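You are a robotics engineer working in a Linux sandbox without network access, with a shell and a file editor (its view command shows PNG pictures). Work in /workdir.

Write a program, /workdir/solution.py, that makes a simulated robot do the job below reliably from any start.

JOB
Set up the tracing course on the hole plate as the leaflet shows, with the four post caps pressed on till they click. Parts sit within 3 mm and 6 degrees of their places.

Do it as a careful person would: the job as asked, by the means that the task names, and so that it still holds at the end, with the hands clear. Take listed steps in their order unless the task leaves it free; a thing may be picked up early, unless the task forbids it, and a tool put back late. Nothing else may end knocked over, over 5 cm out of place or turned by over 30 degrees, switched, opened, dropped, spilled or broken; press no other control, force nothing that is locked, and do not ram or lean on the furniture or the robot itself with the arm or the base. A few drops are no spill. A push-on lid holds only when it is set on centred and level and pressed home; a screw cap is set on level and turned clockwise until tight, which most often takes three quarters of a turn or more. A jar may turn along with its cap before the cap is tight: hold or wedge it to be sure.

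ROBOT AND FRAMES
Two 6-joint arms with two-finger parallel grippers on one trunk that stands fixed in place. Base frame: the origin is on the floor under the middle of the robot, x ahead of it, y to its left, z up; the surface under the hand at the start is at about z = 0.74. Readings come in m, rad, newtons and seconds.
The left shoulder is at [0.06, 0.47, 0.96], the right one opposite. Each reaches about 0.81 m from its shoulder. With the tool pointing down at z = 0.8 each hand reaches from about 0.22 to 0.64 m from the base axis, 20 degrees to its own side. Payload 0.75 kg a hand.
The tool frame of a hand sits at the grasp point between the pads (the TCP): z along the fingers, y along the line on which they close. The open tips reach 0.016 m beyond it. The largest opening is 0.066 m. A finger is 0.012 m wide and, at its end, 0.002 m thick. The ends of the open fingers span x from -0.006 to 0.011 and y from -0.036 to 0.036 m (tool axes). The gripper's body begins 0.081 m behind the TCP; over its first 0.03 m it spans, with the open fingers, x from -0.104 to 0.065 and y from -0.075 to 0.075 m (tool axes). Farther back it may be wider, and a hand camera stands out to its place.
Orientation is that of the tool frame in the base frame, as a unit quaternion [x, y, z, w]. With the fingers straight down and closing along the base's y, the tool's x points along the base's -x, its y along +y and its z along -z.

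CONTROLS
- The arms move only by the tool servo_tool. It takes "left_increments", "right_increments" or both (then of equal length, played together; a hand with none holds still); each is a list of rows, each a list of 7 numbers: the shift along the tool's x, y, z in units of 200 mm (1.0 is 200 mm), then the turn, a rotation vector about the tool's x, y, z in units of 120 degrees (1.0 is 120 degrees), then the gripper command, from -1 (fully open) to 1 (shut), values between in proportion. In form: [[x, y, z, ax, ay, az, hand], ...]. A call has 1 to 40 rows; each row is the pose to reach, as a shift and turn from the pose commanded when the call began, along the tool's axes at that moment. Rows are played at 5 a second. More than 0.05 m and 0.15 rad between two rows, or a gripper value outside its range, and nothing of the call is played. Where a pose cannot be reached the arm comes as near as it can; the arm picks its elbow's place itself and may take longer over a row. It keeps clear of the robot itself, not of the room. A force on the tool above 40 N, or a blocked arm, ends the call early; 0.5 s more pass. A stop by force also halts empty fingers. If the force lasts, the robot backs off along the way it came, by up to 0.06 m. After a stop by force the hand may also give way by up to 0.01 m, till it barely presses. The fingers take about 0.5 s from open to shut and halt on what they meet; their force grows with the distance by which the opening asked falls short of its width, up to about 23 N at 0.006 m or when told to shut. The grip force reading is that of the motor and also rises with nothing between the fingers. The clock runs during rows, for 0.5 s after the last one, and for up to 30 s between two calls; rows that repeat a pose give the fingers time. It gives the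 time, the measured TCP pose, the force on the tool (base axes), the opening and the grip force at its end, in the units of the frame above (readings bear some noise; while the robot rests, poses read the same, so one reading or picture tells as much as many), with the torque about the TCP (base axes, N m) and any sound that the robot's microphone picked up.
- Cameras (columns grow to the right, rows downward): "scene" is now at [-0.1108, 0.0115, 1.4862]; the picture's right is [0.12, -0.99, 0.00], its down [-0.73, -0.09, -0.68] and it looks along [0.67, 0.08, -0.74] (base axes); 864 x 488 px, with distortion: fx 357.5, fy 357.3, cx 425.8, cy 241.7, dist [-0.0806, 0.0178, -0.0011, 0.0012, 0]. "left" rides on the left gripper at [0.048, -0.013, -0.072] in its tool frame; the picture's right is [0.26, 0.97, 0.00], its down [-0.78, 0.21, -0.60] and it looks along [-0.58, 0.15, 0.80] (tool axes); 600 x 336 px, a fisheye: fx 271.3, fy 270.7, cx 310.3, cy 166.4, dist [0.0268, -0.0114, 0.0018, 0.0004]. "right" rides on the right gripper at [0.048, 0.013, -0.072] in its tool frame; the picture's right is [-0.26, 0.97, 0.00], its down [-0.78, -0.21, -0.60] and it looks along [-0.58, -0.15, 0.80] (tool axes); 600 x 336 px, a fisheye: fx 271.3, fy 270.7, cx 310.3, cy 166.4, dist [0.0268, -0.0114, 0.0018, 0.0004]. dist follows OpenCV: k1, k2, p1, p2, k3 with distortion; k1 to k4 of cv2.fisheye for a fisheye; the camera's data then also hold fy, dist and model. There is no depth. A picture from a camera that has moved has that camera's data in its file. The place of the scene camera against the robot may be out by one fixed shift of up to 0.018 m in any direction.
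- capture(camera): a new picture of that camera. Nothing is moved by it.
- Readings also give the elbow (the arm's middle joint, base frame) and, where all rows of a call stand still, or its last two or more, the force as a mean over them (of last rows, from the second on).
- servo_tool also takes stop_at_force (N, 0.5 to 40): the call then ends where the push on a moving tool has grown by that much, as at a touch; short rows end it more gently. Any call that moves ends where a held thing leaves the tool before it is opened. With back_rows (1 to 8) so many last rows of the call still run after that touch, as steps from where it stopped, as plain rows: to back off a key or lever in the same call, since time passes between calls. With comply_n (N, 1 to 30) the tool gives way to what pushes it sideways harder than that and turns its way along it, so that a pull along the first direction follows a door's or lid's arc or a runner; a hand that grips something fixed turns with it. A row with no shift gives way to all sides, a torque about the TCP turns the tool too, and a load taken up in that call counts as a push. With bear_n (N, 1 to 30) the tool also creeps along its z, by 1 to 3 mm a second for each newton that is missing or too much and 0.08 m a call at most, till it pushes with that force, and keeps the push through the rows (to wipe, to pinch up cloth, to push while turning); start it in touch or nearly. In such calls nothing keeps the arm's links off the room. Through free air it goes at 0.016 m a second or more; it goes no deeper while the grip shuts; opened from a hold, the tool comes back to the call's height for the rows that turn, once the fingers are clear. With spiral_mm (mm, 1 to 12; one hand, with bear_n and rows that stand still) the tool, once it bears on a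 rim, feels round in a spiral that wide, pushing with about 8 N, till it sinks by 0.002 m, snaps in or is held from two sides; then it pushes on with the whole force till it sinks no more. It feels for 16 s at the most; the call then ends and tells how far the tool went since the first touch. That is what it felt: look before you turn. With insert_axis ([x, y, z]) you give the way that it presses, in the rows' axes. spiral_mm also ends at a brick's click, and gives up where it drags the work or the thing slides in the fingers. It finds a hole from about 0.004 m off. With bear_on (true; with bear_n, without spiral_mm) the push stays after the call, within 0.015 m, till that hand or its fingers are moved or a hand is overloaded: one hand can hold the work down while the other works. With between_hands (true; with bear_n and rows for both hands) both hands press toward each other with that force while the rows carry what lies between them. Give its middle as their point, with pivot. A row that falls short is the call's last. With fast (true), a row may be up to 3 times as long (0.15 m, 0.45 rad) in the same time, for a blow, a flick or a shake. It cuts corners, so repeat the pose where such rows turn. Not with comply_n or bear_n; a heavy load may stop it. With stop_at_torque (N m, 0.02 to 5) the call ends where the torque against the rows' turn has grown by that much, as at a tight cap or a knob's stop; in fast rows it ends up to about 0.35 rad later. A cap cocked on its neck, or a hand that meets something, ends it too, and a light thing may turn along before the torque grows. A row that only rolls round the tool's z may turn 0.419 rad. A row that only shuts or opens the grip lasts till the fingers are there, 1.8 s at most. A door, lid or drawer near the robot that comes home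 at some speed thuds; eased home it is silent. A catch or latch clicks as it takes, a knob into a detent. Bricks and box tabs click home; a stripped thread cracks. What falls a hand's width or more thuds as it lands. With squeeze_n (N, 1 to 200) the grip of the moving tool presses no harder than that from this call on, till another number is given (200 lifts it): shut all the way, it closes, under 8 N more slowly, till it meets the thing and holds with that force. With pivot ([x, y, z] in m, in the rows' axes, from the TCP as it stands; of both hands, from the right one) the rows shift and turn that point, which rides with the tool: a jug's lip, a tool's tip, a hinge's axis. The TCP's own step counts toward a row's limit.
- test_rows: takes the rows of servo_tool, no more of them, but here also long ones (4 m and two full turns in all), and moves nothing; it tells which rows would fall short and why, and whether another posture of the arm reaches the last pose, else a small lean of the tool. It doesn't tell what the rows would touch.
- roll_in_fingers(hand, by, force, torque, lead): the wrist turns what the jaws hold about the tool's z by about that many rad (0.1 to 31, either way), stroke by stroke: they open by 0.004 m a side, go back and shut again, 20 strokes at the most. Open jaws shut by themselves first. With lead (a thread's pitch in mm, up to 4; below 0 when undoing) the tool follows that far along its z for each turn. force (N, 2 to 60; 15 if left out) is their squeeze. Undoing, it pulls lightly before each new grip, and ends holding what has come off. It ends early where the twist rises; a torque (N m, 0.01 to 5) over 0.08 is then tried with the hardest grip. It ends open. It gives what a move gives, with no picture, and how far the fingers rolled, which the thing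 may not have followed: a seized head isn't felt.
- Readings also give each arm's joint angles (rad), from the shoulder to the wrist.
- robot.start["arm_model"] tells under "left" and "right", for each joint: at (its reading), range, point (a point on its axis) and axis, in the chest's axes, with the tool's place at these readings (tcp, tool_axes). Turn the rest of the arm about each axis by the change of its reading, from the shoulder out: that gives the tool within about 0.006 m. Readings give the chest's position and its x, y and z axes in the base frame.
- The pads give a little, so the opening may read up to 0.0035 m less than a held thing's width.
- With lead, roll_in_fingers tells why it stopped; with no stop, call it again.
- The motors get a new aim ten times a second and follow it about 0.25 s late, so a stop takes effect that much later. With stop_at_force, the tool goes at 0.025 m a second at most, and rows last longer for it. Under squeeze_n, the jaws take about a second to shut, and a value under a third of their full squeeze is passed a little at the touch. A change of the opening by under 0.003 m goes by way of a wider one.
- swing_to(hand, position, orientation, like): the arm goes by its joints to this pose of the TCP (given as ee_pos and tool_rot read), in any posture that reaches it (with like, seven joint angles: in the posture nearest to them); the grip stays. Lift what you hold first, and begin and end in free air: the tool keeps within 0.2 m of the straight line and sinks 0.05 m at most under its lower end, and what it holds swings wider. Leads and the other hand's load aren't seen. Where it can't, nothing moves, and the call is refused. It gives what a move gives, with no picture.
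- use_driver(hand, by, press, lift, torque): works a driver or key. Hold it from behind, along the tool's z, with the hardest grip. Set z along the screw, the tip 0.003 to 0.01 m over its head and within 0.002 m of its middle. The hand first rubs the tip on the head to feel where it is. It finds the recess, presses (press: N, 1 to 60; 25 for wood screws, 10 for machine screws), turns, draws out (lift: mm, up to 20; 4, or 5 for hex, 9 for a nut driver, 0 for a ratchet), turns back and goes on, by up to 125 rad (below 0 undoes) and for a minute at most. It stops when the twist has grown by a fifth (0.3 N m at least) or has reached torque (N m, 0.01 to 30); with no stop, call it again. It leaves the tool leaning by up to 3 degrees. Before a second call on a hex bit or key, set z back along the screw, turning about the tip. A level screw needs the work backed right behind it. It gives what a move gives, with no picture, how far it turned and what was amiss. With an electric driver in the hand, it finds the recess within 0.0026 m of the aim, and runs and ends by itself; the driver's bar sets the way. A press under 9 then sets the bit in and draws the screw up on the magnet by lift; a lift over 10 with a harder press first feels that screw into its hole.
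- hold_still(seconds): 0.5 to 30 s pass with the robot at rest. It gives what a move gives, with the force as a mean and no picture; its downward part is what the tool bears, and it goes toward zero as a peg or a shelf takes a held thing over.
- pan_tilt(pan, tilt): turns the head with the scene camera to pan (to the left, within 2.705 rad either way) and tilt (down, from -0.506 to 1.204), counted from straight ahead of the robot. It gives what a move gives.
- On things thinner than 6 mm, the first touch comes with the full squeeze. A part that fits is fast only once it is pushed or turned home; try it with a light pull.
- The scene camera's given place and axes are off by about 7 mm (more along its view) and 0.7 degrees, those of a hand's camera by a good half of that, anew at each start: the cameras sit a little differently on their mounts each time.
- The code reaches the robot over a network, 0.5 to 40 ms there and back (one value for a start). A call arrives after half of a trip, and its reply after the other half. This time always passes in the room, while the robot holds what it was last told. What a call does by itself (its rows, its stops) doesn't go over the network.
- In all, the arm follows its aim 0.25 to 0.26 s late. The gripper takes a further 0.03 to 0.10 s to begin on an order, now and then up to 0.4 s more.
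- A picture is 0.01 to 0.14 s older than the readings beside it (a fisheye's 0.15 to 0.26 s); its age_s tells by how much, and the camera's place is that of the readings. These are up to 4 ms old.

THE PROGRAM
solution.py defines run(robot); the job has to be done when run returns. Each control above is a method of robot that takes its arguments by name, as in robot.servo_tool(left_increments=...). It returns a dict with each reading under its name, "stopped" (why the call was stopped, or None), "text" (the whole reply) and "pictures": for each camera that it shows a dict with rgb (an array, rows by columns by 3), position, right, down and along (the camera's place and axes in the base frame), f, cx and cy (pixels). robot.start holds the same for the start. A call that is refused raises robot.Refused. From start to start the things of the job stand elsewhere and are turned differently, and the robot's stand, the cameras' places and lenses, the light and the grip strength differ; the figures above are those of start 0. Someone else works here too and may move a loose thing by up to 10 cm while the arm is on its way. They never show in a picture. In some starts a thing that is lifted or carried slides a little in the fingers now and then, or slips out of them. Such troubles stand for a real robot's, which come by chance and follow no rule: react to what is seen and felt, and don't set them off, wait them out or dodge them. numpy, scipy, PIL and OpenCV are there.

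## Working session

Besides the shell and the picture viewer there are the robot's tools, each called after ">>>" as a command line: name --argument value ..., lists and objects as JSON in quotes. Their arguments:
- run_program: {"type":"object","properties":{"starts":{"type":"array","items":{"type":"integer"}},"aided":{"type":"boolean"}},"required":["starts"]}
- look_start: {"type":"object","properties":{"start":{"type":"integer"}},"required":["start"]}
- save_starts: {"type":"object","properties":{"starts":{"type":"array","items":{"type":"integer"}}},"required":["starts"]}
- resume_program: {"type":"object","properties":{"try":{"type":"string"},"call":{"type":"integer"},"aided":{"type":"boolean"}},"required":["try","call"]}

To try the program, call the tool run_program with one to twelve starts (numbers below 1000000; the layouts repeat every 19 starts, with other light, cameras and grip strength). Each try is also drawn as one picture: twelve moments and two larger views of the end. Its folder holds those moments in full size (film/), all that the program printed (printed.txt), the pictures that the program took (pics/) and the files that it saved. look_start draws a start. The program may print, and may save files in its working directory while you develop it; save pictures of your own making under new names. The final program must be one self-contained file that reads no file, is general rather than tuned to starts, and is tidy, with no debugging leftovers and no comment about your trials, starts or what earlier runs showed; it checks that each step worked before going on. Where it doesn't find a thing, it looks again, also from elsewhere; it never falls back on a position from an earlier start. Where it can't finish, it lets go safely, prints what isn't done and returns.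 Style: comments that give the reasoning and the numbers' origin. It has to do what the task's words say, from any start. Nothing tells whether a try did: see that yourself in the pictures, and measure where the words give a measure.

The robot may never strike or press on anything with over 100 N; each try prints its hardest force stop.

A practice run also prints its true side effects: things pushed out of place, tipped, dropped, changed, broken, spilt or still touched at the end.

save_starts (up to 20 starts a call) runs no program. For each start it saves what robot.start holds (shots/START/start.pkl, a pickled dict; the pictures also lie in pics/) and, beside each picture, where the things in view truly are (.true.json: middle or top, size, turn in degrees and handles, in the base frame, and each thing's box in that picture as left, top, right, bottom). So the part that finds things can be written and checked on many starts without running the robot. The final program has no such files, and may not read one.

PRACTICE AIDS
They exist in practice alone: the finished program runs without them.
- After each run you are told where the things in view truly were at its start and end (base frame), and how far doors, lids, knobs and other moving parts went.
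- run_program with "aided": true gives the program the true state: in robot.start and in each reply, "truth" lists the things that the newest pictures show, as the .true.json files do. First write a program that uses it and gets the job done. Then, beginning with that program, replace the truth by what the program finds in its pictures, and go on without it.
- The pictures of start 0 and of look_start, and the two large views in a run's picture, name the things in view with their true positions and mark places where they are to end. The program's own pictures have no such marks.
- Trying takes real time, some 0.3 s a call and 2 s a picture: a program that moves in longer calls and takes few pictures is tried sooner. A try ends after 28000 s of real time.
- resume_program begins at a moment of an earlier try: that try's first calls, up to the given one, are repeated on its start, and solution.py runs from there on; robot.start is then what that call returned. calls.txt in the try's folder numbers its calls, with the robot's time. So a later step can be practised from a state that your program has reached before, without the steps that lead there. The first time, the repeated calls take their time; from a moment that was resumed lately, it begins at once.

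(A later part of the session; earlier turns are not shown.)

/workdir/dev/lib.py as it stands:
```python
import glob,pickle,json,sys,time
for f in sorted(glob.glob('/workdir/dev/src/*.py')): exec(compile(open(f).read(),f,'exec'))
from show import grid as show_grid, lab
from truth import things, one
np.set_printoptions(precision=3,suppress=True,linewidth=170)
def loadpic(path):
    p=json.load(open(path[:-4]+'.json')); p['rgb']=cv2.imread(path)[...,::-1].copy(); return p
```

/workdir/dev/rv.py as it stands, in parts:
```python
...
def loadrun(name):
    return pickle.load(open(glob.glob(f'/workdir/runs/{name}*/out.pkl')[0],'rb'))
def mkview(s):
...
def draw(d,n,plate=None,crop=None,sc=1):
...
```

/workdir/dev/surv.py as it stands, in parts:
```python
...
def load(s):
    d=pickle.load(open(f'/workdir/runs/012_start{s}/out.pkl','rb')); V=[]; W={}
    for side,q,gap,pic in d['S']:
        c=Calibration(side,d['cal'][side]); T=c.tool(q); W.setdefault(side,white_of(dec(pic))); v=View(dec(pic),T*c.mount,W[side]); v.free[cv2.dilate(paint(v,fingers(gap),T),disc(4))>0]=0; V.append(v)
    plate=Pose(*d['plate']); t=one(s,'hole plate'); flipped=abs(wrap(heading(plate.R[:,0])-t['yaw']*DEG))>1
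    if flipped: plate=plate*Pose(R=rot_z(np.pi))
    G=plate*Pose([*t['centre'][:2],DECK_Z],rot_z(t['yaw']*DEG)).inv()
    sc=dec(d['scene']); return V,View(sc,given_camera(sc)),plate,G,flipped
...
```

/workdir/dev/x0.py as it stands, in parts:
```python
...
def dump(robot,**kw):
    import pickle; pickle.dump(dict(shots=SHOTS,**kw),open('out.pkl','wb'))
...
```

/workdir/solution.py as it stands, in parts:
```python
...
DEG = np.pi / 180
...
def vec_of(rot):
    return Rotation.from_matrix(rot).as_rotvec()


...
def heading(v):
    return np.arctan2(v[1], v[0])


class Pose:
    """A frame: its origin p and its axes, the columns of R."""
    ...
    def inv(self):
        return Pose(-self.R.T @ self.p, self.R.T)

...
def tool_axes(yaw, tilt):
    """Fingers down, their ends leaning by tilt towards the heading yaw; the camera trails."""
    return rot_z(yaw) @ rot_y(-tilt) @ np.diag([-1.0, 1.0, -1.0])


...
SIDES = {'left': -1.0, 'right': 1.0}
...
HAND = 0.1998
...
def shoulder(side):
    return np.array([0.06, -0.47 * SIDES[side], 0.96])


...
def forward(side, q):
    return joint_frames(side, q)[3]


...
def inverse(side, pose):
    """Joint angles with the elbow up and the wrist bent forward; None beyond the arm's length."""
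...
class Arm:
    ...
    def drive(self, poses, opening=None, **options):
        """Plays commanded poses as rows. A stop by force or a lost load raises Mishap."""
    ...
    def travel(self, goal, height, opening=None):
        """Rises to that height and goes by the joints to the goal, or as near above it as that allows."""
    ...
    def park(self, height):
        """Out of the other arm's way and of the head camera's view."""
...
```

```bash
cd /workdir/runs; for s in 1 2 4 10 18; do echo "=== $s"; grep -E "^t=|MISHAP|>>|^end" 014_start$s/log.txt | sed -E 's/ q \[.*//; s/pad \[ *(-?[0-9.]+) +[-0-9.]+ +([0-9.]+) *\]/pad \1,\2/; s/ +/ /g; s/\. / /g' | cut -c1-120; done
```

```text
=== 1
t=121 start cone at A2 right tilt 15 pad 0.,23 cost 0.0 from [ 327 -216 739.] to [334 -67 748.]
t=196 finish cone at F3 right tilt 20 pad 0.,23 cost 0.0 from [ 534 -248 740.] to [537 -51 748.]
t=240 stage gauge ball right tilt -100 pad 0.,23 cost 3.1 from [ 347 -322 750.] to [ 322 -161 750.]
t=270 gauge ball at D3 right tilt 50 pad 0.,23 cost 1.4 from [ 321 -160 750.] to [459 -41 748.]
t=315 teach point at C2 right tilt 15 pad 0.,23 cost 0.1 from [ 655 -471 741.] to [414 -77 748.]
t=354 post at E4 right tilt 20 pad 0.,33 cost 0.1 from [ 572 -306 749.] to [503 -7 748.]
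t=388 post at B4 right tilt 20 pad 0.,33 cost 0.1 from [ 573 -355 748.] to [383 8 748.]
t=423 post at E1 right tilt 20 pad 0.,33 cost 0.1 from [ 575 -405 748.] to [ 487 -126 748.]
t=459 post at B1 right tilt 20 pad 0.,33 cost 0.0 from [ 578 -455 748.] to [ 370 -111 748.]
t=165 zigzag contour at B4-E4 left tilt 10 pad 0.,5.5 cost 0.5 from [471 178 770.] to [443 0 792.]
t=529 stage wave contour left tilt 10 pad 0.,7.5 cost 1.1 from [581 177 768.] to [322 140 740.]
!! MISHAP there is no way to bring the wave contour at B1-E1
t=619 wave contour at B1-E1 right tilt 15 pad -30.,7.5 cost 1.1 from [326 139 740.] to [ 429 -118 792.]
t=596 arch contour at B1-B4 left tilt 10 pad -10.,5.5 cost 0.3 from [525 177 771.] to [376 -52 800.]
t=707 ring at E4 left tilt 20 pad 0.,7.8 cost 0.5 from [402 144 762.] to [502 -6 800.]
!! MISHAP there is no way to bring the ring at E1
t=776 stage ring left tilt 10 pad 0.,7.8 cost 0.3 from [404 213 762.] to [325 80 740.]
t=806 ring at E1 right tilt 10 pad 0.,7.8 cost 0.2 from [326 81 740.] to [ 489 -126 800.]
t=877 cap at E4 right tilt 20 pad 0.,10 cost 0.3 from [ 411 -312 761.] to [503 -6 809.]
 >> 905.9 ['heard: snap']
t=912 cap at B4 right tilt -10 pad 0.,10 cost 0.5 from [ 412 -362 761.] to [383 8 809.]
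!! MISHAP the cap is not on its seat
t=1019 cap at B4 left tilt 15 pad 0.,12 cost 0.2 from [384 8 810.] to [384 8 809.]
 >> 1030.1 ['heard: snap']
!! MISHAP the cap does not go in
 >> 1087.1 ['heard: pop']
t=1147 cap at B4 right tilt -10 pad 0.,10 cost 0.5 from [ 416 -411 761.] to [384 8 809.]
!! MISHAP the cap is not on its seat
end t=1264 real 2216 cpu 83
=== 2
t=120 start cone at A2 right tilt 40 pad 0.,27.5 cost 2.0 from [ 638 -178 739.] to [476 112 748.]
t=204 finish cone at F3 right tilt 20 pad 0.,23 cost 0.0 from [ 338 -175 740.] to [491 -91 748.]
t=237 gauge ball at D3 right tilt 30 pad 0.,23 cost 0.2 from [ 647 -113 740.] to [502 -13 748.]
t=276 teach point at C2 right tilt 25 pad 0.,23 cost 0.5 from [ 428 -401 739.] to [466 32 748.]
t=318 post at B4 right tilt -45 pad 0.,38 cost 2.8 from [ 572 -199 748.] to [552 63 748.]
t=383 post at E4 right tilt 15 pad 0.,33 cost 0.1 from [ 574 -249 746.] to [536 -56 748.]
t=429 post at E1 right tilt 15 pad 0.,33 cost 0.1 from [ 574 -299 746.] to [417 -43 748.]
t=460 post at B1 right tilt 25 pad 0.,33 cost 0.0 from [ 575 -350 747.] to [432 76 748.]
t=165 zigzag contour at B4-E4 left tilt 40 pad -20.,5.5 cost 2.2 from [423 271 767.] to [543 3 792.]
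t=553 wave contour at B1-E1 left tilt 5 pad 0.,5.5 cost 0.6 from [532 276 768.] to [424 17 792.]
!! MISHAP the wave contour is not in the grip
 >> 570.5 ['heard: thud']
!! MISHAP there is no way to bring the wave contour at B1-E1
!! MISHAP there is no way to bring the wave contour at B1-E1
!! MISHAP there is no way to bring the wave contour at B1-E1
!! MISHAP there is no way to bring the wave contour at B1-E1
end t=859 real 1335 cpu 73
=== 4
t=120 start cone at A2 right tilt 20 pad 0.,23 cost 0.1 from [ 292 -146 739.] to [364 -11 748.]
t=204 stage finish cone right tilt -110 pad 0.,23 cost 3.2 from [ 300 -369 750.] to [ 327 -119 750.]
t=231 finish cone at F3 right tilt 48 pad 0.,23 cost 0.8 from [ 326 -120 750.] to [567 -7 748.]
t=280 gauge ball at D3 right tilt 20 pad 0.,23 cost 0.1 from [ 513 -502 739.] to [487 8 748.]
t=320 teach point at C2 right tilt 15 pad 0.,23 cost 0.0 from [ 440 -485 739.] to [442 -26 748.]
t=358 post at E4 right tilt 35 pad 0.,38 cost 0.5 from [ 541 -198 748.] to [535 39 748.]
t=403 post at E1 right tilt 15 pad 0.,33 cost 0.1 from [ 542 -248 747.] to [512 -79 748.]
t=436 post at B4 right tilt 20 pad 0.,33 cost 0.1 from [ 543 -298 746.] to [416 60 748.]
t=477 post at B1 right tilt 20 pad 0.,33 cost 0.1 from [ 544 -348 746.] to [395 -58 748.]
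t=168 zigzag contour at B4-E4 left tilt 5 pad 0.,5.5 cost 0.7 from [396 268 768.] to [475 50 792.]
t=557 wave contour at B1-E1 left tilt 30 pad -10.,5.5 cost 1.3 from [498 231 770.] to [455 -69 792.]
!! MISHAP the wave contour does not go in
t=698 wave contour at B1-E1 left tilt 30 pad -10.,5.5 cost 1.2 from [499 230 770.] to [455 -69 792.]
t=770 arch contour at B1-B4 left tilt 10 pad -10.,5.5 cost 0.4 from [447 249 768.] to [406 1 800.]
t=808 ring at E4 left tilt -20 pad 0.,7.8 cost 1.1 from [319 260 761.] to [535 39 800.]
t=846 stage ring left tilt 5 pad 0.,7.8 cost 0.3 from [343 325 761.] to [268 100 740.]
t=728 ring at E1 right tilt 10 pad 0.,7.8 cost 0.2 from [266 100 740.] to [514 -79 800.]
t=926 cap at E4 right tilt 50 pad 0.,14 cost 2.5 from [ 381 -201 761.] to [535 38 809.]
!! MISHAP the hole plate is not where it was
t=1009 cap at E4 right tilt 50 pad 0.,14 cost 2.5 from [ 382 -200 761.] to [535 39 809.]
!! MISHAP the cap does not go in
t=1172 cap at E4 right tilt 50 pad 0.,14 cost 2.5 from [ 381 -201 761.] to [535 39 809.]
!! MISHAP the hole plate is not where it was
t=1283 cap at E4 right tilt 50 pad 0.,14 cost 2.5 from [ 381 -200 761.] to [535 39 809.]
!! MISHAP the cap does not go in
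end t=1474 real 2444 cpu 90
=== 10
t=124 start cone at A2 right tilt 50 pad 0.,27.5 cost 1.5 from [629 -5 739.] to [550 40 748.]
t=221 finish cone at F3 right tilt 15 pad 0.,23 cost 0.1 from [ 646 -382 739.] to [355 -25 748.]
t=263 gauge ball at D3 right tilt 20 pad 0.,23 cost 0.0 from [ 662 -427 739.] to [435 -15 748.]
t=296 teach point at C2 right tilt 20 pad 0.,23 cost 0.1 from [ 667 -298 740.] to [470 30 748.]
t=342 post at B4 right tilt 15 pad 0.,33 cost 0.1 from [ 559 -195 748.] to [520 -45 748.]
t=381 post at B1 right tilt 35 pad 0.,38 cost 0.5 from [ 561 -245 748.] to [505 74 748.]
t=424 post at E4 right tilt 20 pad 0.,33 cost 0.1 from [ 562 -295 747.] to [401 -59 748.]
t=464 post at E1 right tilt 20 pad 0.,33 cost 0.0 from [ 563 -345 747.] to [385 60 748.]
t=167 zigzag contour at B4-E4 left tilt 40 pad -30.,7.5 cost 2.2 from [494 284 769.] to [460 -52 792.]
 >> 519.7 ['stopped in row 4 (left hand): the held thing left the tool; the commanded pose is now the measured one']
!! MISHAP the left arm was stopped: stopped in row 4 (left hand): the held thing left the tool; the commanded pose is no
t=553 zigzag contour at B4-E4 left tilt 45 pad -10.,7.5 cost 2.9 from [502 298 766.] to [460 -50 792.]
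t=631 wave contour at B1-E1 left tilt 5 pad 10.,5.5 cost 1.0 from [597 244 769.] to [446 68 792.]
t=683 arch contour at B1-B4 left tilt 20 pad -10.,5.5 cost 0.6 from [546 264 769.] to [512 15 800.]
t=725 ring at E4 left tilt -50 pad 0.,7.8 cost 2.1 from [420 275 761.] to [400 -58 800.]
t=765 ring at E1 left tilt 5 pad 0.,7.8 cost 0.2 from [442 341 762.] to [385 57 800.]
t=587 cap at B4 right tilt 15 pad 0.,14 cost 0.8 from [ 400 -198 760.] to [520 -44 809.]
 >> 832.7 ['heard: snap']
t=839 stage cap right tilt 20 pad 0.,10 cost 0.5 from [ 401 -248 760.] to [322 120 740.]
t=805 cap at B1 left tilt 10 pad 0.,14 cost 0.3 from [323 119 740.] to [505 74 809.]
 >> 911.1 ['heard: snap']
t=880 cap at E4 right tilt 10 pad 0.,10 cost 0.0 from [ 402 -299 761.] to [400 -59 809.]
 >> 946.8 ['heard: snap']
t=953 cap at E1 right tilt 15 pad 0.,10 cost 0.1 from [ 403 -349 760.] to [386 59 809.]
 >> 981.0 ['heard: snap']
end t=992 real 1627 cpu 73
=== 18
t=122 stage start cone right tilt 60 pad 0.,23 cost 3.0 from [ 325 -198 751.] to [367 40 750.]
 >> 187.4 ["right hand out of reach, approached as far as the arm can: row 5 (row 5: the arm would meet the robot's body
 >> 191.2 ["right hand out of reach, approached as far as the arm can: row 1 (row 1: the arm would meet the robot's body
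t=198 start cone at A2 right tilt 48 pad 0.,23 cost 1.1 from [368 38 750.] to [587 -84 748.]
 >> 204.1 ["right hand out of reach, approached as far as the arm can: row 5 (row 5: the arm would meet the robot's body
 >> 206.0 ["right hand out of reach, approached as far as the arm can: row 6 (row 6: the arm would meet the robot's body
 >> 207.5 ["right hand out of reach, approached as far as the arm can: row 5 (row 5: the arm would meet the robot's body
 >> 219.2 ["right hand out of reach, approached as far as the arm can: row 7 (row 7: the arm would meet the robot's body
!! MISHAP the start cone is not in the grip
 >> 252.0 ['right hand out of reach, approached as far as the arm can: row 1 (row 1: the arm is stretched; short by 0.01
 >> 254.2 ['right hand out of reach, approached as far as the arm can: row 3 (row 3: the arm is stretched; short by 0.04
 >> 256.0 ['right hand out of reach, approached as far as the arm can: row 1 (row 1: the arm is stretched; short by 0.02
 >> 257.8 ['right hand out of reach, approached as far as the arm can: row 1 (row 1: the arm is stretched; short by 0.03
t=262 start cone at A2 right tilt 48 pad 0.,23 cost 1.0 from [368 36 751.] to [587 -83 748.]
 >> 305.4 ["right hand out of reach, approached as far as the arm can: row 2 (row 2: the arm would meet the robot's body
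 >> 307.1 ["right hand out of reach, approached as far as the arm can: row 6 (row 6: the arm would meet the robot's body
!! MISHAP the start cone is not in the grip
 >> 356.2 ['right hand out of reach, approached as far as the arm can: row 1 (row 1: the arm is stretched; short by 0.03
 >> 358.4 ['right hand out of reach, approached as far as the arm can: row 3 (row 3: the arm is stretched; short by 0.04
 >> 360.2 ['right hand out of reach, approached as far as the arm can: row 1 (row 1: the arm is stretched; short by 0.02
 >> 362.0 ['right hand out of reach, approached as far as the arm can: row 1 (row 1: the arm is stretched; short by 0.03
t=366 start cone at A2 right tilt 48 pad 0.,23 cost 1.0 from [368 36 751.] to [587 -83 748.]
 >> 407.0 ["right hand out of reach, approached as far as the arm can: row 2 (row 2: the arm would meet the robot's body
 >> 410.3 ["right hand out of reach, approached as far as the arm can: row 4 (row 4: the arm would meet the robot's body
!! MISHAP the start cone is not in the grip
 >> 456.4 ['right hand out of reach, approached as far as the arm can: row 1 (row 1: the arm is stretched; short by 0.03
 >> 458.6 ['right hand out of reach, approached as far as the arm can: row 3 (row 3: the arm is stretched; short by 0.03
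 >> 460.4 ['right hand out of reach, approached as far as the arm can: row 1 (row 1: the arm is stretched; short by 0.02
 >> 462.3 ['right hand out of reach, approached as far as the arm can: row 1 (row 1: the arm is stretched; short by 0.03
t=466 start cone at A2 right tilt 48 pad 0.,23 cost 1.0 from [368 36 751.] to [587 -84 748.]
 >> 507.6 ["right hand out of reach, approached as far as the arm can: row 2 (row 2: the arm would meet the robot's body
 >> 509.1 ["right hand out of reach, approached as far as the arm can: row 5 (row 5: the arm would meet the robot's body
!! MISHAP the start cone is not in the grip
 >> 553.6 ['right hand out of reach, approached as far as the arm can: row 8 (row 8: the arm is stretched; short by 0.01
 >> 555.4 ['right hand out of reach, approached as far as the arm can: row 1 (row 1: the arm is stretched; short by 0.03
 >> 557.7 ['right hand out of reach, approached as far as the arm can: row 3 (row 3: the arm is stretched; short by 0.04
 >> 559.5 ['right hand out of reach, approached as far as the arm can: row 1 (row 1: the arm is stretched; short by 0.02
 >> 561.3 ['right hand out of reach, approached as far as the arm can: row 1 (row 1: the arm is stretched; short by 0.03
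t=565 start cone at A2 right tilt 48 pad 0.,23 cost 1.0 from [367 36 752.] to [588 -84 748.]
 >> 606.8 ["right hand out of reach, approached as far as the arm can: row 2 (row 2: the arm would meet the robot's body
 >> 608.3 ["right hand out of reach, approached as far as the arm can: row 5 (row 5: the arm would meet the robot's body
!! MISHAP the start cone is not in the grip
 >> 652.3 ['right hand out of reach, approached as far as the arm can: row 8 (row 8: the arm is stretched; short by 0.01
 >> 654.1 ['right hand out of reach, approached as far as the arm can: row 1 (row 1: the arm is stretched; short by 0.03
 >> 656.1 ['right hand out of reach, approached as far as the arm can: row 2 (row 2: the arm is stretched; short by 0.02
 >> 657.9 ['right hand out of reach, approached as far as the arm can: row 1 (row 1: the arm is stretched; short by 0.03
 >> 659.8 ['right hand out of reach, approached as far as the arm can: row 1 (row 1: the arm is stretched; short by 0.04
end t=695 real 961 cpu 59
```

```bash
cd /workdir/runs; sed -n '/^t=122/,/^t=262/p' 014_start18/log.txt | cut -c1-330 | head -36; echo; sed -n '/^t=553/,/survey/p' 014_start2/log.txt | cut -c1-250; echo; sed -n '/^t=167/,/survey/p' 014_start10/log.txt | cut -c1-250
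```

```text
t=122 stage start cone right tilt 60 pad [ 0.  0. 23.] cost 3.0 from [ 325. -198.  751.] to [367.  40. 750.] q [ 62.  39.  99. -28.  63. -39.] [ 71.  55.  65. -35.  55. -89.] open [34. 34.]
    #32 spot [-0.2  1.8  0. ] [-0.  -0.  -0.7] 0.72
    #33 spot [-0.2 -0.3  1. ] [0.3 0.2 0.1] 0.71
      >> 187.4 ["right hand out of reach, approached as far as the arm can: row 5 (row 5: the arm would meet the robot's body; short by 0.009 m and 0.0 rad)"]
      settle [-0.   0.1  6.9]
    #34 inhand [ 1.5  0.1 -0.2] [ 0.5 -1.   0. ] 0.71 gap 18.5
      >> 191.2 ["right hand out of reach, approached as far as the arm can: row 1 (row 1: the arm would meet the robot's body; short by 0.006 m and 0.017 rad)"]
      press {'push': 0} aim [0. 0. 0.] got [-13.5   1.2  -0.6] sink 0.0 rot [ 0.7 -0.8 -0.1] F [1.6 3.1 2. ]
      press {'push': 2} aim [0. 0. 0.] got [-12.2   1.    0.4] sink 0.0 rot [ 0.5 -1.2 -0. ] F [1.  1.9 3.1]
    #35 spot [ 0.9 -2.3  0. ] [-0.   0.  -0.5] 0.73
t=198 start cone at A2 right tilt 48 pad [ 0.  0. 23.] cost 1.1 from [368.  38. 750.] to [587. -84. 748.] q [ 75.  57.  69. -52.  55. -73.] [ 25.  63.  52.  55.  52. -91.] open [34. 34.]
    #36 spot [ 0.9  0.2 -0. ] [-0.  -0.  -0.7] 0.71
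      >> 204.1 ["right hand out of reach, approached as far as the arm can: row 5 (row 5: the arm would meet the robot's body; short by 0.008 m and 0.0 rad)"]
      >> 206.0 ["right hand out of reach, approached as far as the arm can: row 6 (row 6: the arm would meet the robot's body; short by 0.01 m and 0.0 rad)"]
      >> 207.5 ["right hand out of reach, approached as far as the arm can: row 5 (row 5: the arm would meet the robot's body; short by 0.012 m and 0.0 rad)"]
      settle [ 2.   2.8 63.9]
    #37 spot [-0.6  0.3  0. ] [-0.  -0.  -0.3] 0.73
      >> 219.2 ["right hand out of reach, approached as far as the arm can: row 7 (row 7: the arm would meet the robot's body; short by 0.003 m and 0.0 rad)"]
      settle [-1.6  3.  68.2]
    #38 spot [-0.2  0.2 -0. ] [-0.  -0.   0.5] 0.75
      settle [-1.7  4.6 70.3]
    #39 spot [-0.  -0.2  0.1] [0. 0. 0.] 0.75
!! MISHAP the start cone is not in the grip
      >> 252.0 ['right hand out of reach, approached as far as the arm can: row 1 (row 1: the arm is stretched; short by 0.015 m and 0.017 rad)']
      >> 254.2 ['right hand out of reach, approached as far as the arm can: row 3 (row 3: the arm is stretched; short by 0.047 m and 0.07 rad)']
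      >> 256.0 ['right hand out of reach, approached as far as the arm can: row 1 (row 1: the arm is stretched; short by 0.024 m and 0.052 rad)']
      >> 257.8 ['right hand out of reach, approached as far as the arm can: row 1 (row 1: the arm is stretched; short by 0.033 m and 0.07 rad)']
    #52 plate (array([ 0.1, -0.1]), 0.09, 10)
    #53 plate (array([ 0. , -0.7]), 0.02, 19)
    #54 plate (array([ 0.2, -1.3]), 0.09, 22)
    #55 plate (array([ 1.3, -2.5]), 0.06, 12)
survey #56 plate [493.6 -43.1 762. ] 145.4 front 0.285 back 0.648 boards [([482.0, -331.1], 0), ([478.9, 221.2], 0)]
    arch c [515, 221, 770]; wave c [570, 222, 770]; zigzag [459, 221, 768]; start  [368, 36, 751]L; finish [624, -320, 739]; gauge  [312, -90, 739]; cap [399, -406, 761]; cap [399, -356, 761]; cap [399, -306, 762]; cap [342, -212, 748]L; post [560, -254, 748]; post [560, -305, 747]; post [558, -356, 746]; post [560, -406, 747]; 
t=262 start cone at A2 right tilt 48 pad [ 0.  0. 23.] cost 1.0 from [368.  36. 751.] to [587. -83. 748.] q [ 74.  56.  69. -52.  56. -73.] [ 25.  63.  52.  55.  52. -91.] open [34. 34.]

t=553 wave contour at B1-E1 left tilt 5 pad [0.  0.  5.5] cost 0.6 from [532. 276. 768.] to [424.  17. 792.] q [ 21.  43.  78.   5.  56. -70.] [ 50.  55.  49.   4.  72. -48.] open [31. 36.]
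    #83 spot [-0.5 -1.2 -1.1] [-0.1  0.2  0.1] 0.69
    #84 spot [ 0.  -0.8 -0.5] [-1.1 -0.7 -0. ] 0.68
!! MISHAP the wave contour is not in the grip
      >> 570.5 ['heard: thud']
    #90 plate (array([0.8, 0.8]), -0.04, 6)
    #91 plate (array([1. , 0.4]), -0.1, 9)
    #92 plate (array([1.6, 0.4]), -0.16, 8)
    #93 plate (array([ 1.7, -0.1]), -0.2, 3)
survey #102 plate [484.6  10.5 762. ] -96.9 front 0.285 back 0.619 boards [([441.7, 272.3], 2), ([492.9, -275.1], 1)]

t=167 zigzag contour at B4-E4 left tilt 40 pad [-30.    0.    7.5] cost 2.2 from [494. 284. 769.] to [460. -52. 792.] q [   4.   45.   84.   41.   69. -129.] [ 66.  67.  35. -41.  70.  85.] open [36. 36.]
    #79 spot [-1.3 -1.4 -1.3] [-1.4  0.7 -0.4] 0.63
      settle [-2.2 -0.  -0.4]
    #80 spot [-0.2 -2.1  0.6] [-0.8  0.8 -0.1] 0.46
    #81 spot [-0.2 -0.4  0. ] [-0.1  0.6 -0.3] 0.48
      >> 519.7 ['stopped in row 4 (left hand): the held thing left the tool; the commanded pose is now the measured one']
!! MISHAP the left arm was stopped: stopped in row 4 (left hand): the held thing left the tool; the commanded pose is now the measured one
    #86 plate (array([-0.8,  1.6]), 0.04, 5)
    #87 plate (array([-0.2,  0.7]), 0.04, 11)
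    #88 plate (array([ 0.2, -0.6]), 0.01, 10)
    #89 plate None
survey #98 plate [452.3   9.2 762. ] -172.9 front 0.288 back 0.667 boards [([480.6, -271.7], 1), ([512.1, 276.7], -21)]
```

```bash
cd /workdir/runs; sed -n '/^t=926/,/^t=1172/p' 014_start4/log.txt | cut -c1-220 | grep -v "^    cap" | head -48; echo;  sed -n '/^t=912/,/^t=1019/p' 014_start1/log.txt | cut -c1-220 | head -24
```

```text
t=926 cap at E4 right tilt 50 pad [ 0.  0. 14.] cost 2.5 from [ 381. -201.  761.] to [535.  38. 809.] q [ 59.  47.  88. -43.  79. 141.] [ 36.  66.  38.  50.  54. -76.] open [32. 27.]
    #148 spot [ 1.3 -0.4  0. ] [0. 0. 0.] 0.68
    #149 spot [-1.2  2.4  0.5] [0. 0. 0.] 0.60
      settle [0.9 1.7 1.4]
    #150 spot [-0.2  0.2  0.2] [0. 0. 0.] 0.58
    #151 spot [ 0.2 -0.  -0.1] [0. 0. 0.] 0.58
    #152 inhand [ 0.5 -0.  -0.3] [-0.2  0.9  0. ] 0.65 gap 16.8
    #152 plate None
    #153 inhand [ 0.2 -0.  -0.1] [-0.2 -0.2 -0. ] 0.65 gap 16.8
    #153 plate None
    #154 inhand [-0.2  0.1  0.1] [-0.   0.2  0. ] 0.66 gap 16.8
    #154 plate None
!! MISHAP the hole plate is not where it was
    #167 plate (array([0.1, 0.5]), 0.09, 5)
    #168 plate (array([0.4, 0.3]), 0.05, 4)
    #169 plate (array([0.4, 0.3]), 0.07, 7)
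    #170 plate None
survey #171 plate [465.4  -9.5 762. ] -10.2 front 0.233 back 0.604 boards [([412.9, 261.9], -20), ([461.8, -274.1], 1)]
t=1009 cap at E4 right tilt 50 pad [ 0.  0. 14.] cost 2.5 from [ 382. -200.  761.] to [535.  39. 809.] q [ 59.  47.  88. -43.  80. 141.] [ 36.  66.  37.  50.  54. -76.] open [32. 27.]
    #171 spot [ 0.6 -0.6  0.1] [0. 0. 0.] 0.68
    #172 spot [-0.9  1.8  0.4] [0. 0. 0.] 0.58
    #173 spot [-0.2  0.1  0.3] [0. 0. 0.] 0.59
    #174 inhand [0.5 0.  0. ] [-0.1  0.7 -0. ] 0.65 gap 16.7
    #174 plate None
    #175 inhand [ 0.5 -0.1 -0.2] [-0.  -0.8 -0. ] 0.65 gap 16.7
    #175 plate None
    #176 inhand [-0. -0.  0.] [-0.1 -0.  -0. ] 0.66 gap 16.7
    #176 plate (array([-1.2, -1.7]), -0.6, 2)
      settle [0.3 1.7 1.7]
    #177 inhand [-0.3  0.1  0. ] [ 0.1  0.  -0. ] 0.65 gap 16.7
    #177 seat [ 0.  0. -0.] holes 0
      settle [-0.  -1.5 -1.2]
      thread {} aim [0. 0. 5.] got [ 0.9 -0.7 10. ] sink 11.0 rot [-0.2 -0.3 -0.1] F [-9.4 -6.6  4.7]
      settle [0.4 0.6 1.9]
      thread {} aim [-0.6  0.3  5. ] got [0.7 1.5 9.8] sink 11.0 rot [ 0.1 -0.8  0.2] F [-1.3 -0.6  6.6]
      thread {} aim [-0.9 -0.   5. ] got [ 0.7 -0.5  9.9] sink 11.0 rot [ 0.1 -1.  -0.3] F [-2.3 -1.3  7.1]
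    #178 inhand [-0.1 -0.   0. ] [-0.  0. -0.] 0.66 gap 16.7
    #178 seat [ 0. -0.  0.] holes 0
      settle [-0.5 -0.7  6.1]
      thread {} aim [-1.2 -0.   5. ] got [ 1.5 -1.1 10.3] sink 11.0 rot [-1.3 -0.7  0.3] F [-5.5 -4.9  2.9]
      thread {} aim [-1.2 -0.   5. ] got [ 1.   0.6 10. ] sink 11.0 rot [-0.2 -0.8  0.2] F [2.6 1.4 5.4]
      settle [-2.2 -2.6 -5.7]
      thread {} aim [-1.2 -0.   5. ] got [ 0.  -0.2 10.3] sink 11.0 rot [-0.7 -0.4  0.6] F [-13.5  -8.4   4.4]
    #179 inhand [-0.1  0.   0. ] [ 0.1 -0.   0. ] 0.66 gap 16.7
    #179 seat [-0.  0. -0.] holes 0
      thread {} aim [-1.5  0.3  5. ] got [-0.2  1.5 10.1] sink 11.0 rot [ 0.1 -1.   0. ] F [-4.8 -3.8  6.9]
      settle [ 0.2  0.1 -1.3]
      thread {} aim [-1.5 -0.6  5. ] got [ 0.2 -1.   9.9] sink 11.0 rot [-0.2 -1.  -0.3] F [9.  5.1 5.1]

t=912 cap at B4 right tilt -10 pad [ 0.  0. 10.] cost 0.5 from [ 412. -362.  761.] to [383.   8. 809.] q [ 17.  30. 106.  -1.  54.  -2.] [ 60.  60.  37. -10.  86. -73.] open [32. 32.]
    #155 spot [ 0.3  0.8 -0. ] [0. 0. 0.] 0.72
    #156 spot [ 0.4 -0.5 -0.3] [0. 0. 0.] 0.73
    #157 inhand [ 0.1  0.5 -0. ] [ 0.1  3.7 -0. ] 0.49 gap 16.5
    #157 plate (array([-1.1, -1.6]), 0.03, 4)
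    #158 inhand [2.3 0.2 1.7] [ -0.2 -14.5   0. ] 0.60 gap 16.5
    #158 seat [-0.2 -0.6  0. ] holes 1
      settle [ 0.2 -1.  -2.1]
      thread {} aim [0. 0. 5.] got [-1.1 -0.3 10. ] sink 11.0 rot [-0.3  0.4 -0.1] F [ -5.  -10.3   7.3]
      thread {} aim [0.6 0.2 5. ] got [-0.4  1.6  2.5] sink 11.0 rot [0.3 0.1 0.2] F [-1.8 -3.7  2.1]
      press {'push': 0} aim [-0.4  1.6  0. ] got [-0.   1.1  0.8] sink 11.0 rot [-0.2 -0.1  0.1] F [ 8.  16.8  0. ]
      press {'push': 2} aim [-0.4  1.6  0. ] got [-0.2  1.2  0.5] sink 11.0 rot [-0.2 -0.  -0. ] F [ -6.9 -12.1   2. ]
      press {'push': 4} aim [-0.4  1.6  0. ] got [ 0.5  0.4 -1.1] sink 11.0 rot [-0.4  0.1  0.2] F [ 4.3 12.1  6.7]
      press {'push': 7} aim [-0.4  1.6  0. ] got [ 1.   1.5 -0.8] sink 11.0 rot [-0.   0.1  0.2] F [-0.9  2.4  3.7]
      press {'push': 10} aim [-0.4  1.6  0. ] got [ 1.   0.9 -1. ] sink 11.0 rot [-0.2  0.   0.4] F [ 4.9 11.2  5.6]
      press {'push': 14} aim [-0.4  1.6  0. ] got [ 0.8  1.4 -1. ] sink 11.0 rot [-0.1 -0.   0.1] F [-2.1 -3.   9.1]
      press {'push': 18} aim [-0.4  1.6  0. ] got [ 0.9  0.9 -1. ] sink 11.0 rot [-0.2 -0.   0.1] F [2.1 3.9 9.4]
    #159 plate (array([-0.2, -0.3]), -0.01, 4)
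    #159 seat [-0.  -0.  -0.3] holes 4
    #159 check [-0.1  0.2 -0.3] [-0.1 -0.   0. ] 0.59
!! MISHAP the cap is not on its seat
    #173 plate None
    #174 plate (array([1.8, 1.5]), -0.1, 6)
    #165 plate None
```

```bash
cd /workdir/runs/014_start2; ls; ls film | head -20; awk '$0 ~ / 5(6|7)[0-9]\./' calls.txt | cut -c1-200 | head -20; cd /workdir/dev; python3 rv.py 014_start2 83 84 87 
```

```text
calls.txt
film
film.png
log.txt
out.pkl
pics
printed.txt
solution.py
00_0s.png
01_37s.png
02_63s.png
03_100s.png
04_142s.png
05_218s.png
06_272s.png
07_378s.png
08_519s.png
09_673s.png
10_747s.png
11_859s.png
469 560.4 s servo_tool
470 561.1 s servo_tool
471 562.2 s hold_still
472 562.2 s capture
473 563.2 s servo_tool
474 564.6 s servo_tool
475 566.2 s servo_tool
476 568.5 s servo_tool
477 569.5 s hold_still
478 569.6 s capture
479 570.5 s servo_tool
480 571.2 s servo_tool
481 574.4 s servo_tool
482 575.4 s hold_still
483 575.5 s capture
484 577.0 s servo_tool
485 578.1 s hold_still
486 578.1 s capture
487 579.9 s servo_tool
```

View /tmp/g.png

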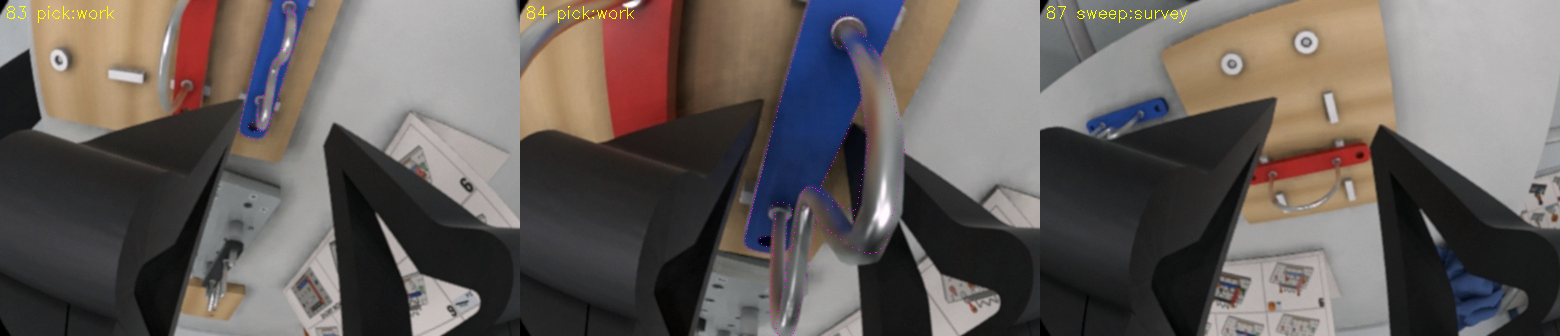

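```bash
cd /workdir/dev; python3 -c "
from rv import *
d=loadrun('014_start2')
for n in (83,84,85): print(n,d['shots'][n]['t'],d['shots'][n]['gap'])
e=loadrun('014_start1'); f=loadrun('014_start10')
show_grid([draw(d,85,None,(40,0,560,336)),draw(e,157,None,(200,90,400,258),2),draw(e,158,None,(200,90,400,258),2),draw(f,81,None,(40,0,560,336))],4)
"
```

```text
83 557.1 0.0312
84 562.2 0.0312
85 569.5 0.0022Traceback (most recent call last):
  File "<string>", line 6, in <module>
    show_grid([draw(d,85,None,(40,0,560,336)),draw(e,157,None,(200,90,400,258),2),draw(e,158,None,(200,90,400,258),2),draw(f,81,None,(40,0,560,336))],4)
                                              ~~~~^^^^^^^^^^^^^^^^^^^^^^^^^^^^^^^
  File "/workdir/dev/rv.py", line 9, in draw
    s=d['shots'][n]; v=mkview(s); im=np.clip(v.rgb[...,::-1]*1.1,0,255).astype(np.uint8)
      ~~~~~~~~~~^^^
IndexError: list index out of range
```

View /tmp/g.png

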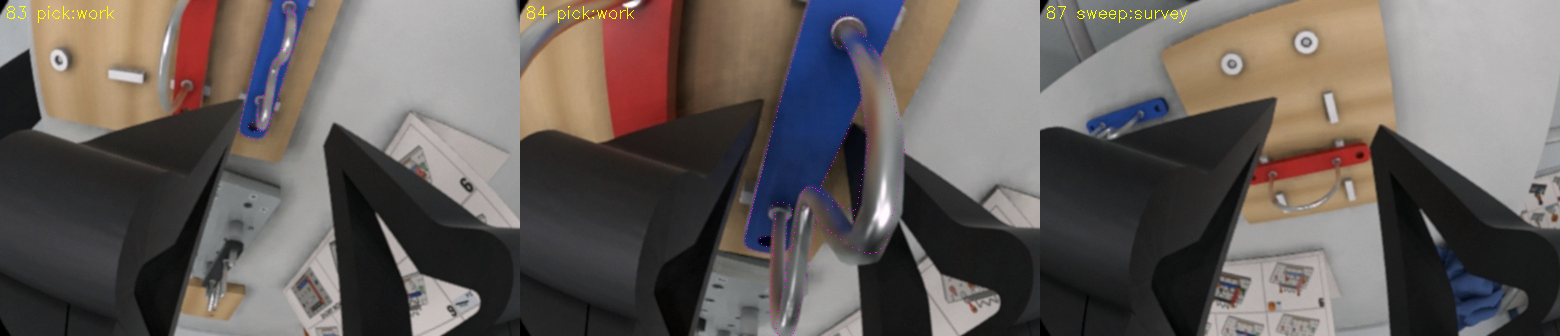

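```bash
cd /workdir/dev; sed -i "s|glob.glob(f'/workdir/runs/{name}\*/out.pkl')\[0\]|(glob.glob(f'/workdir/runs/{name}/out.pkl')+glob.glob(f'/workdir/runs/{name}*/out.pkl'))[0]|" rv.py; python3 -c "
from rv import *
d=loadrun('014_start2')
e=loadrun('014_start1'); f=loadrun('014_start10')
show_grid([draw(d,85,None,(100,0,500,336)),draw(e,157,None,(200,90,400,258),2),draw(e,158,None,(200,90,400,258),2),draw(f,81,None,(100,0,500,336))],4)
"
```

```text
(no output)
```

View /tmp/g.png

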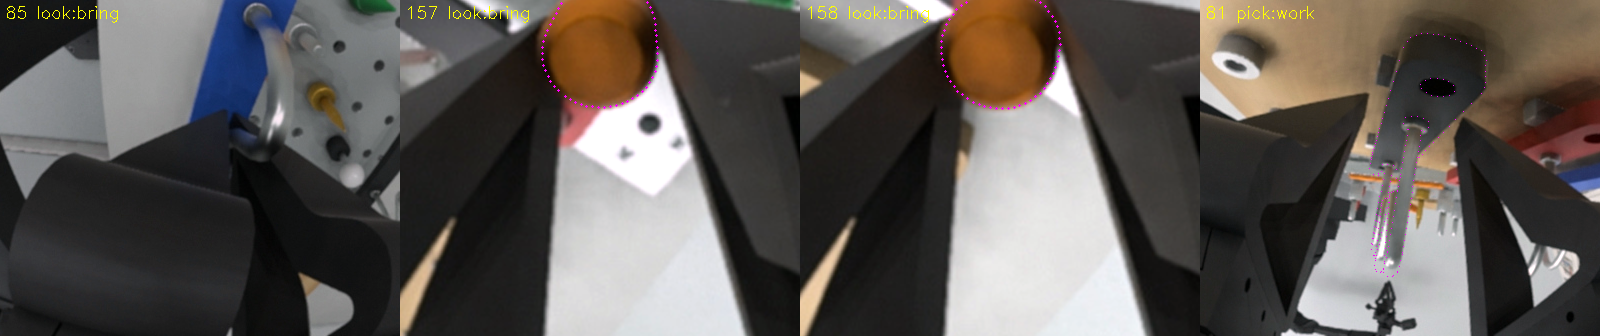

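```bash
cd /workdir/dev; cat mk.sh; cat > exp_j.py <<'EOF'

import pickle
def run(robot):
    out=[]; body=[]
    arms={s:Arm(robot,s) for s in SIDES}
    arms['left'].park(0.87); a=arms['right']
    for base in ([40,50,37,-7,78,26],[40,30,90,-7,50,26]):
        q0=np.array(base)*DEG
        a.travel(forward('right',q0),0.87)
        c0=inverse('right',a.commanded)
        def go(c,n=1,tag=''):
            last=inverse('right',a.commanded)
            a.drive([forward('right',last+(c-last)*(k+1)/n) for k in range(n)])
            out.append((tag,base[2],(c-c0)/DEG,(a.q-c0)/DEG))
        c=c0.copy()
        for j in (1,2):
            for s,n in ((1,12),(-1,14),(1,14),(-1,6)):
                for _ in range(n): c=c+np.eye(6)[j]*s*0.3*DEG; go(c,1,f'stair{j}')
        for j in (1,2):
            for n in (1,4):
                for d in (3.2,-3.2,2.8,-2.8,2.4,-2.4,2.0,-2.0,4,-4): c=c+np.eye(6)[j]*d*DEG; go(c,n,f'jump{j}_{n}')
    a.park(0.87); a.travel(Pose([0.35,-0.2,1.0],tool_axes(0.5,0.2)),0.9)
    for z in (0.85,0.95,1.05):
      for tilt,turn in ((0,0),(0.9,0),(0.9,-0.9),(-0.5,0),(0.3,1.5),(0.3,-1.5)):
        for y in (-0.3,-0.2,-0.1,0.0,0.08):
            def P(x):
                w=np.array([x,y,z]); R=tool_axes(heading(w-shoulder('right'))+turn,tilt); return Pose(w+HAND*R[:,2],R)
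            xs=np.arange(0.30,0.09,-0.01)
            steps=[a.commanded.inv()*P(x) for x in xs]
            rows=[[*map(float,s.p/0.2),*map(float,vec_of(s.R)/(120*DEG)),-1.0] for s in steps]
            try: t=robot.test_rows(right_increments=rows)['text']
            except robot.Refused as e: t='REF '+str(e)
            body.append((z,tilt,turn,y,t))
    pickle.dump((out,body),open('exp.pkl','wb'))
EOF
cat src/00*.py src/10*.py src/20*.py src/30*.py src/40*.py src/45*.py src/5*.py src/60*.py exp_j.py > ../solution.py
```

```text
#!/bin/bash
cd /workdir/dev; cat src/*.py "$@" > ../solution.py; python3 -c "exec(compile(open('/workdir/solution.py').read().replace(\"open('log.txt','w')\",'None'),'s','exec'))"
```

>>> run_program --starts '[0,4]'

```text
start 0: the program ran to its end; ended at 233 s after 361 calls; force stops 0; side effects: none; picture: runs/015_start0/film.png
truly, at the start (base frame, m): hole plate middle [0.464, 0.018, 0.753], turned 0.0 degrees; start cone middle [0.308, -0.071, 0.769], turned 83.0 degrees; gauge ball middle [0.63, -0.031, 0.773], turned -4.0 degrees; teach point middle [0.399, -0.437, 0.775], turned -128.0 degrees; finish cone middle [0.561, -0.129, 0.769], turned 91.0 degrees; course post middle [0.554, -0.207, 0.784], turned -93.0 degrees; course post middle [0.552, -0.257, 0.784], turned -93.0 degrees; course post middle [0.549, -0.307, 0.784], turned -93.0 degrees; course post middle [0.546, -0.357, 0.784], turned -93.0 degrees; wave contour middle [0.601, 0.249, 0.801], turned -97.0 degrees; zigzag contour middle [0.492, 0.262, 0.803], turned -97.0 degrees; arch contour middle [0.547, 0.256, 0.806], turned -97.0 degrees; spacer ring middle [0.429, 0.305, 0.766], turned -97.0 degrees; spacer ring middle [0.42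, 0.236, 0.766], turned -97.0 degrees; post cap middle [0.395, -0.198, 0.771], turned -93.0 degrees; post cap middle [0.392, -0.248, 0.771], turned -93.0 degrees
truly, at the end (base frame, m): hole plate middle [0.464, 0.018, 0.753], turned 0.0 degrees; start cone middle [0.308, -0.071, 0.769], turned 83.0 degrees; gauge ball middle [0.63, -0.031, 0.773], turned -4.0 degrees; teach point middle [0.399, -0.437, 0.775], turned -128.0 degrees; finish cone middle [0.561, -0.129, 0.769], turned 91.0 degrees; course post middle [0.554, -0.207, 0.784], turned -93.0 degrees; course post middle [0.549, -0.307, 0.784], turned -93.0 degrees; course post middle [0.546, -0.357, 0.784], turned -93.0 degrees; wave contour middle [0.601, 0.249, 0.801], turned -97.0 degrees; zigzag contour middle [0.492, 0.262, 0.803], turned -97.0 degrees; arch contour middle [0.547, 0.256, 0.806], turned -97.0 degrees; spacer ring middle [0.429, 0.305, 0.766], turned -97.0 degrees; spacer ring middle [0.42, 0.236, 0.766], turned -97.0 degrees; post cap middle [0.395, -0.198, 0.771], turned -93.0 degrees; post cap middle [0.392, -0.248, 0.771], turned -93.0 degrees; post cap middle [0.389, -0.298, 0.771], turned -93.0 degrees

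start 4: the program ran to its end; ended at 236 s after 361 calls; force stops 0; side effects: none; picture: runs/015_start4/film.png
truly, at the start (base frame, m): hole plate middle [0.464, -0.009, 0.753], turned -10.0 degrees; start cone middle [0.289, -0.144, 0.769], turned -146.0 degrees; gauge ball middle [0.509, -0.501, 0.773], turned 47.0 degrees; teach point middle [0.436, -0.484, 0.775], turned -153.0 degrees; finish cone middle [0.268, -0.367, 0.75], turned -87.0 degrees; course post middle [0.539, -0.197, 0.784], turned -90.0 degrees; course post middle [0.539, -0.247, 0.784], turned -90.0 degrees; course post middle [0.54, -0.297, 0.784], turned -90.0 degrees; course post middle [0.54, -0.347, 0.784], turned -90.0 degrees; wave contour middle [0.497, 0.231, 0.801], turned -111.0 degrees; zigzag contour middle [0.394, 0.269, 0.803], turned -111.0 degrees; arch contour middle [0.445, 0.25, 0.806], turned -111.0 degrees; spacer ring middle [0.343, 0.326, 0.766], turned -111.0 degrees; spacer ring middle [0.318, 0.261, 0.766], turned -111.0 degrees; post cap middle [0.379, -0.198, 0.771], turned -90.0 degrees; post cap middle [0.379, -0.248, 0.771], turned -90.0 degrees
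truly, at the end (base frame, m): hole plate middle [0.464, -0.009, 0.753], turned -10.0 degrees; start cone middle [0.289, -0.144, 0.769], turned -146.0 degrees; gauge ball middle [0.509, -0.501, 0.773], turned 47.0 degrees; teach point middle [0.436, -0.484, 0.775], turned -153.0 degrees; finish cone middle [0.268, -0.367, 0.75], turned -87.0 degrees; course post middle [0.539, -0.197, 0.784], turned -90.0 degrees; course post middle [0.539, -0.247, 0.784], turned -90.0 degrees; course post middle [0.54, -0.297, 0.784], turned -90.0 degrees; course post middle [0.54, -0.347, 0.784], turned -90.0 degrees; wave contour middle [0.497, 0.231, 0.801], turned -111.0 degrees; zigzag contour middle [0.394, 0.269, 0.803], turned -111.0 degrees; arch contour middle [0.445, 0.25, 0.806], turned -111.0 degrees; spacer ring middle [0.343, 0.326, 0.766], turned -111.0 degrees; spacer ring middle [0.318, 0.261, 0.766], turned -111.0 degrees; post cap middle [0.379, -0.198, 0.771], turned -90.0 degrees; post cap middle [0.379, -0.248, 0.771], turned -90.0 degrees
```

```bash
cd /workdir/dev; python3 -c "
import pickle,numpy as np,itertools
np.set_printoptions(precision=2,suppress=True,linewidth=220)
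out,body=pickle.load(open('/workdir/runs/015_start0/exp.pkl','rb'))
for (tag,b),g in itertools.groupby(out,key=lambda r:r[:2]):
    g=list(g); c=np.array([r[2] for r in g]); q=np.array([r[3] for r in g]); j=int(tag[5] if tag[0]=='s' else tag[4]); o=3-j
    if b==90 and tag[0]=='s': continue
    print(tag,b); print(' c',' '.join('%.1f'%x for x in c[:,j])); print(' q',' '.join('%.2f'%x for x in q[:,j])); print(' other',' '.join('%.2f'%x for x in q[::(3 if tag[0]=='s' else 1),o]))
print(body[3][4][:700])
"
```

```text
stair1 37
 c 0.3 0.6 0.9 1.2 1.5 1.8 2.1 2.4 2.7 3.0 3.3 3.6 3.3 3.0 2.7 2.4 2.1 1.8 1.5 1.2 0.9 0.6 0.3 0.0 -0.3 -0.6 -0.3 0.0 0.3 0.6 0.9 1.2 1.5 1.8 2.1 2.4 2.7 3.0 3.3 3.6 3.3 3.0 2.7 2.4 2.1 1.8
 q 1.82 1.93 1.92 1.85 2.05 2.44 2.83 3.23 3.24 3.84 3.75 3.74 3.86 4.04 4.07 4.14 4.06 3.96 3.76 3.76 3.03 2.86 2.92 2.84 2.21 1.94 1.89 1.86 1.81 1.81 1.84 1.83 1.83 2.63 2.70 2.71 2.81 3.92 4.21 4.34 4.41 4.47 4.53 4.48 4.35 4.35
 other -2.67 -0.94 -1.26 -1.55 -0.82 -2.05 -1.48 -1.35 -2.07 -1.47 -1.13 -1.49 -0.68 -1.14 -2.57 -1.51
stair2 37
 c 0.3 0.6 0.9 1.2 1.5 1.8 2.1 2.4 2.7 3.0 3.3 3.6 3.3 3.0 2.7 2.4 2.1 1.8 1.5 1.2 0.9 0.6 0.3 0.0 -0.3 -0.6 -0.3 0.0 0.3 0.6 0.9 1.2 1.5 1.8 2.1 2.4 2.7 3.0 3.3 3.6 3.3 3.0 2.7 2.4 2.1 1.8
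 q -1.55 -1.36 -1.13 0.01 -0.08 -0.76 -0.47 0.79 0.14 1.03 1.31 2.81 2.65 1.16 1.24 1.24 0.84 0.06 -0.17 -1.26 -0.76 -1.09 -1.04 -1.64 -2.56 -3.08 -1.91 -1.76 -1.17 -1.25 -1.17 -0.04 0.05 -0.25 -0.07 -0.18 -0.16 1.54 1.54 1.92 1.23 0.64 0.61 -0.32 -0.07 0.12
 other 4.33 3.69 3.63 3.54 3.44 3.49 3.52 3.64 3.67 3.54 3.49 3.46 3.42 3.33 3.38 3.37
jump1_1 37
 c 5.0 1.8 4.6 1.8 4.2 1.8 3.8 1.8 5.8 1.8
 q 6.52 4.52 6.08 4.89 6.21 5.59 5.53 5.59 7.42 4.70
 other -1.26 -0.85 -1.06 -0.73 -1.57 -1.80 -1.77 -1.96 -1.79 -1.08
jump1_4 37
 c 5.0 1.8 4.6 1.8 4.2 1.8 3.8 1.8 5.8 1.8
 q 5.45 4.60 5.22 4.59 4.64 4.61 4.71 4.42 6.33 4.44
 other 0.22 -0.27 0.10 -0.86 0.52 -0.36 -0.20 0.43 0.06 -0.36
jump2_1 37
 c 5.0 1.8 4.6 1.8 4.2 1.8 3.8 1.8 5.8 1.8
 q 3.61 -0.59 1.63 -0.31 1.62 -0.87 0.95 -0.97 2.32 -1.54
 other 3.89 4.08 3.99 4.08 3.94 4.06 3.96 4.12 3.87 4.13
jump2_4 37
 c 5.0 1.8 4.6 1.8 4.2 1.8 3.8 1.8 5.8 1.8
 q 1.60 -0.39 2.94 -0.19 2.52 -0.09 2.35 -0.69 3.60 -1.00
 other 3.92 4.02 3.77 3.90 3.61 3.72 3.52 3.72 3.50 3.76
jump1_1 90
 c 5.0 1.8 4.6 1.8 4.2 1.8 3.8 1.8 5.8 1.8
 q 5.28 3.43 4.55 3.44 4.18 3.37 3.58 3.43 5.41 2.90
 other 1.39 1.19 1.16 1.13 1.16 1.16 1.21 1.19 1.20 1.27
jump1_4 90
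 c 5.0 1.8 4.6 1.8 4.2 1.8 3.8 1.8 5.8 1.8
 q 4.77 3.27 4.76 3.35 4.45 3.45 3.87 3.65 5.76 3.27
 other 1.27 1.26 1.45 1.28 1.26 1.26 1.26 1.02 1.04 1.15
jump2_1 90
 c 5.0 1.8 4.6 1.8 4.2 1.8 3.8 1.8 5.8 1.8
 q 3.48 1.33 3.05 1.18 3.45 1.58 3.10 1.41 5.67 2.35
 other 3.19 3.21 3.18 3.17 3.10 3.11 3.09 3.08 2.49 2.48
jump2_4 90
 c 5.0 1.8 4.6 1.8 4.2 1.8 3.8 1.8 5.8 1.8
 q 4.78 1.79 3.54 1.66 3.26 1.97 2.90 1.86 5.28 1.17
 other 2.39 2.46 2.38 2.44 2.39 2.39 2.39 2.40 2.36 2.41
right hand would fall short: row 11, 12, 13, 14, 15, 16, 17, 18, 19, 20, 21 (row 11: the arm would meet the robot's body; short by 0.009 m and 0.017 rad; no clear posture reaches the last pose from here)
```

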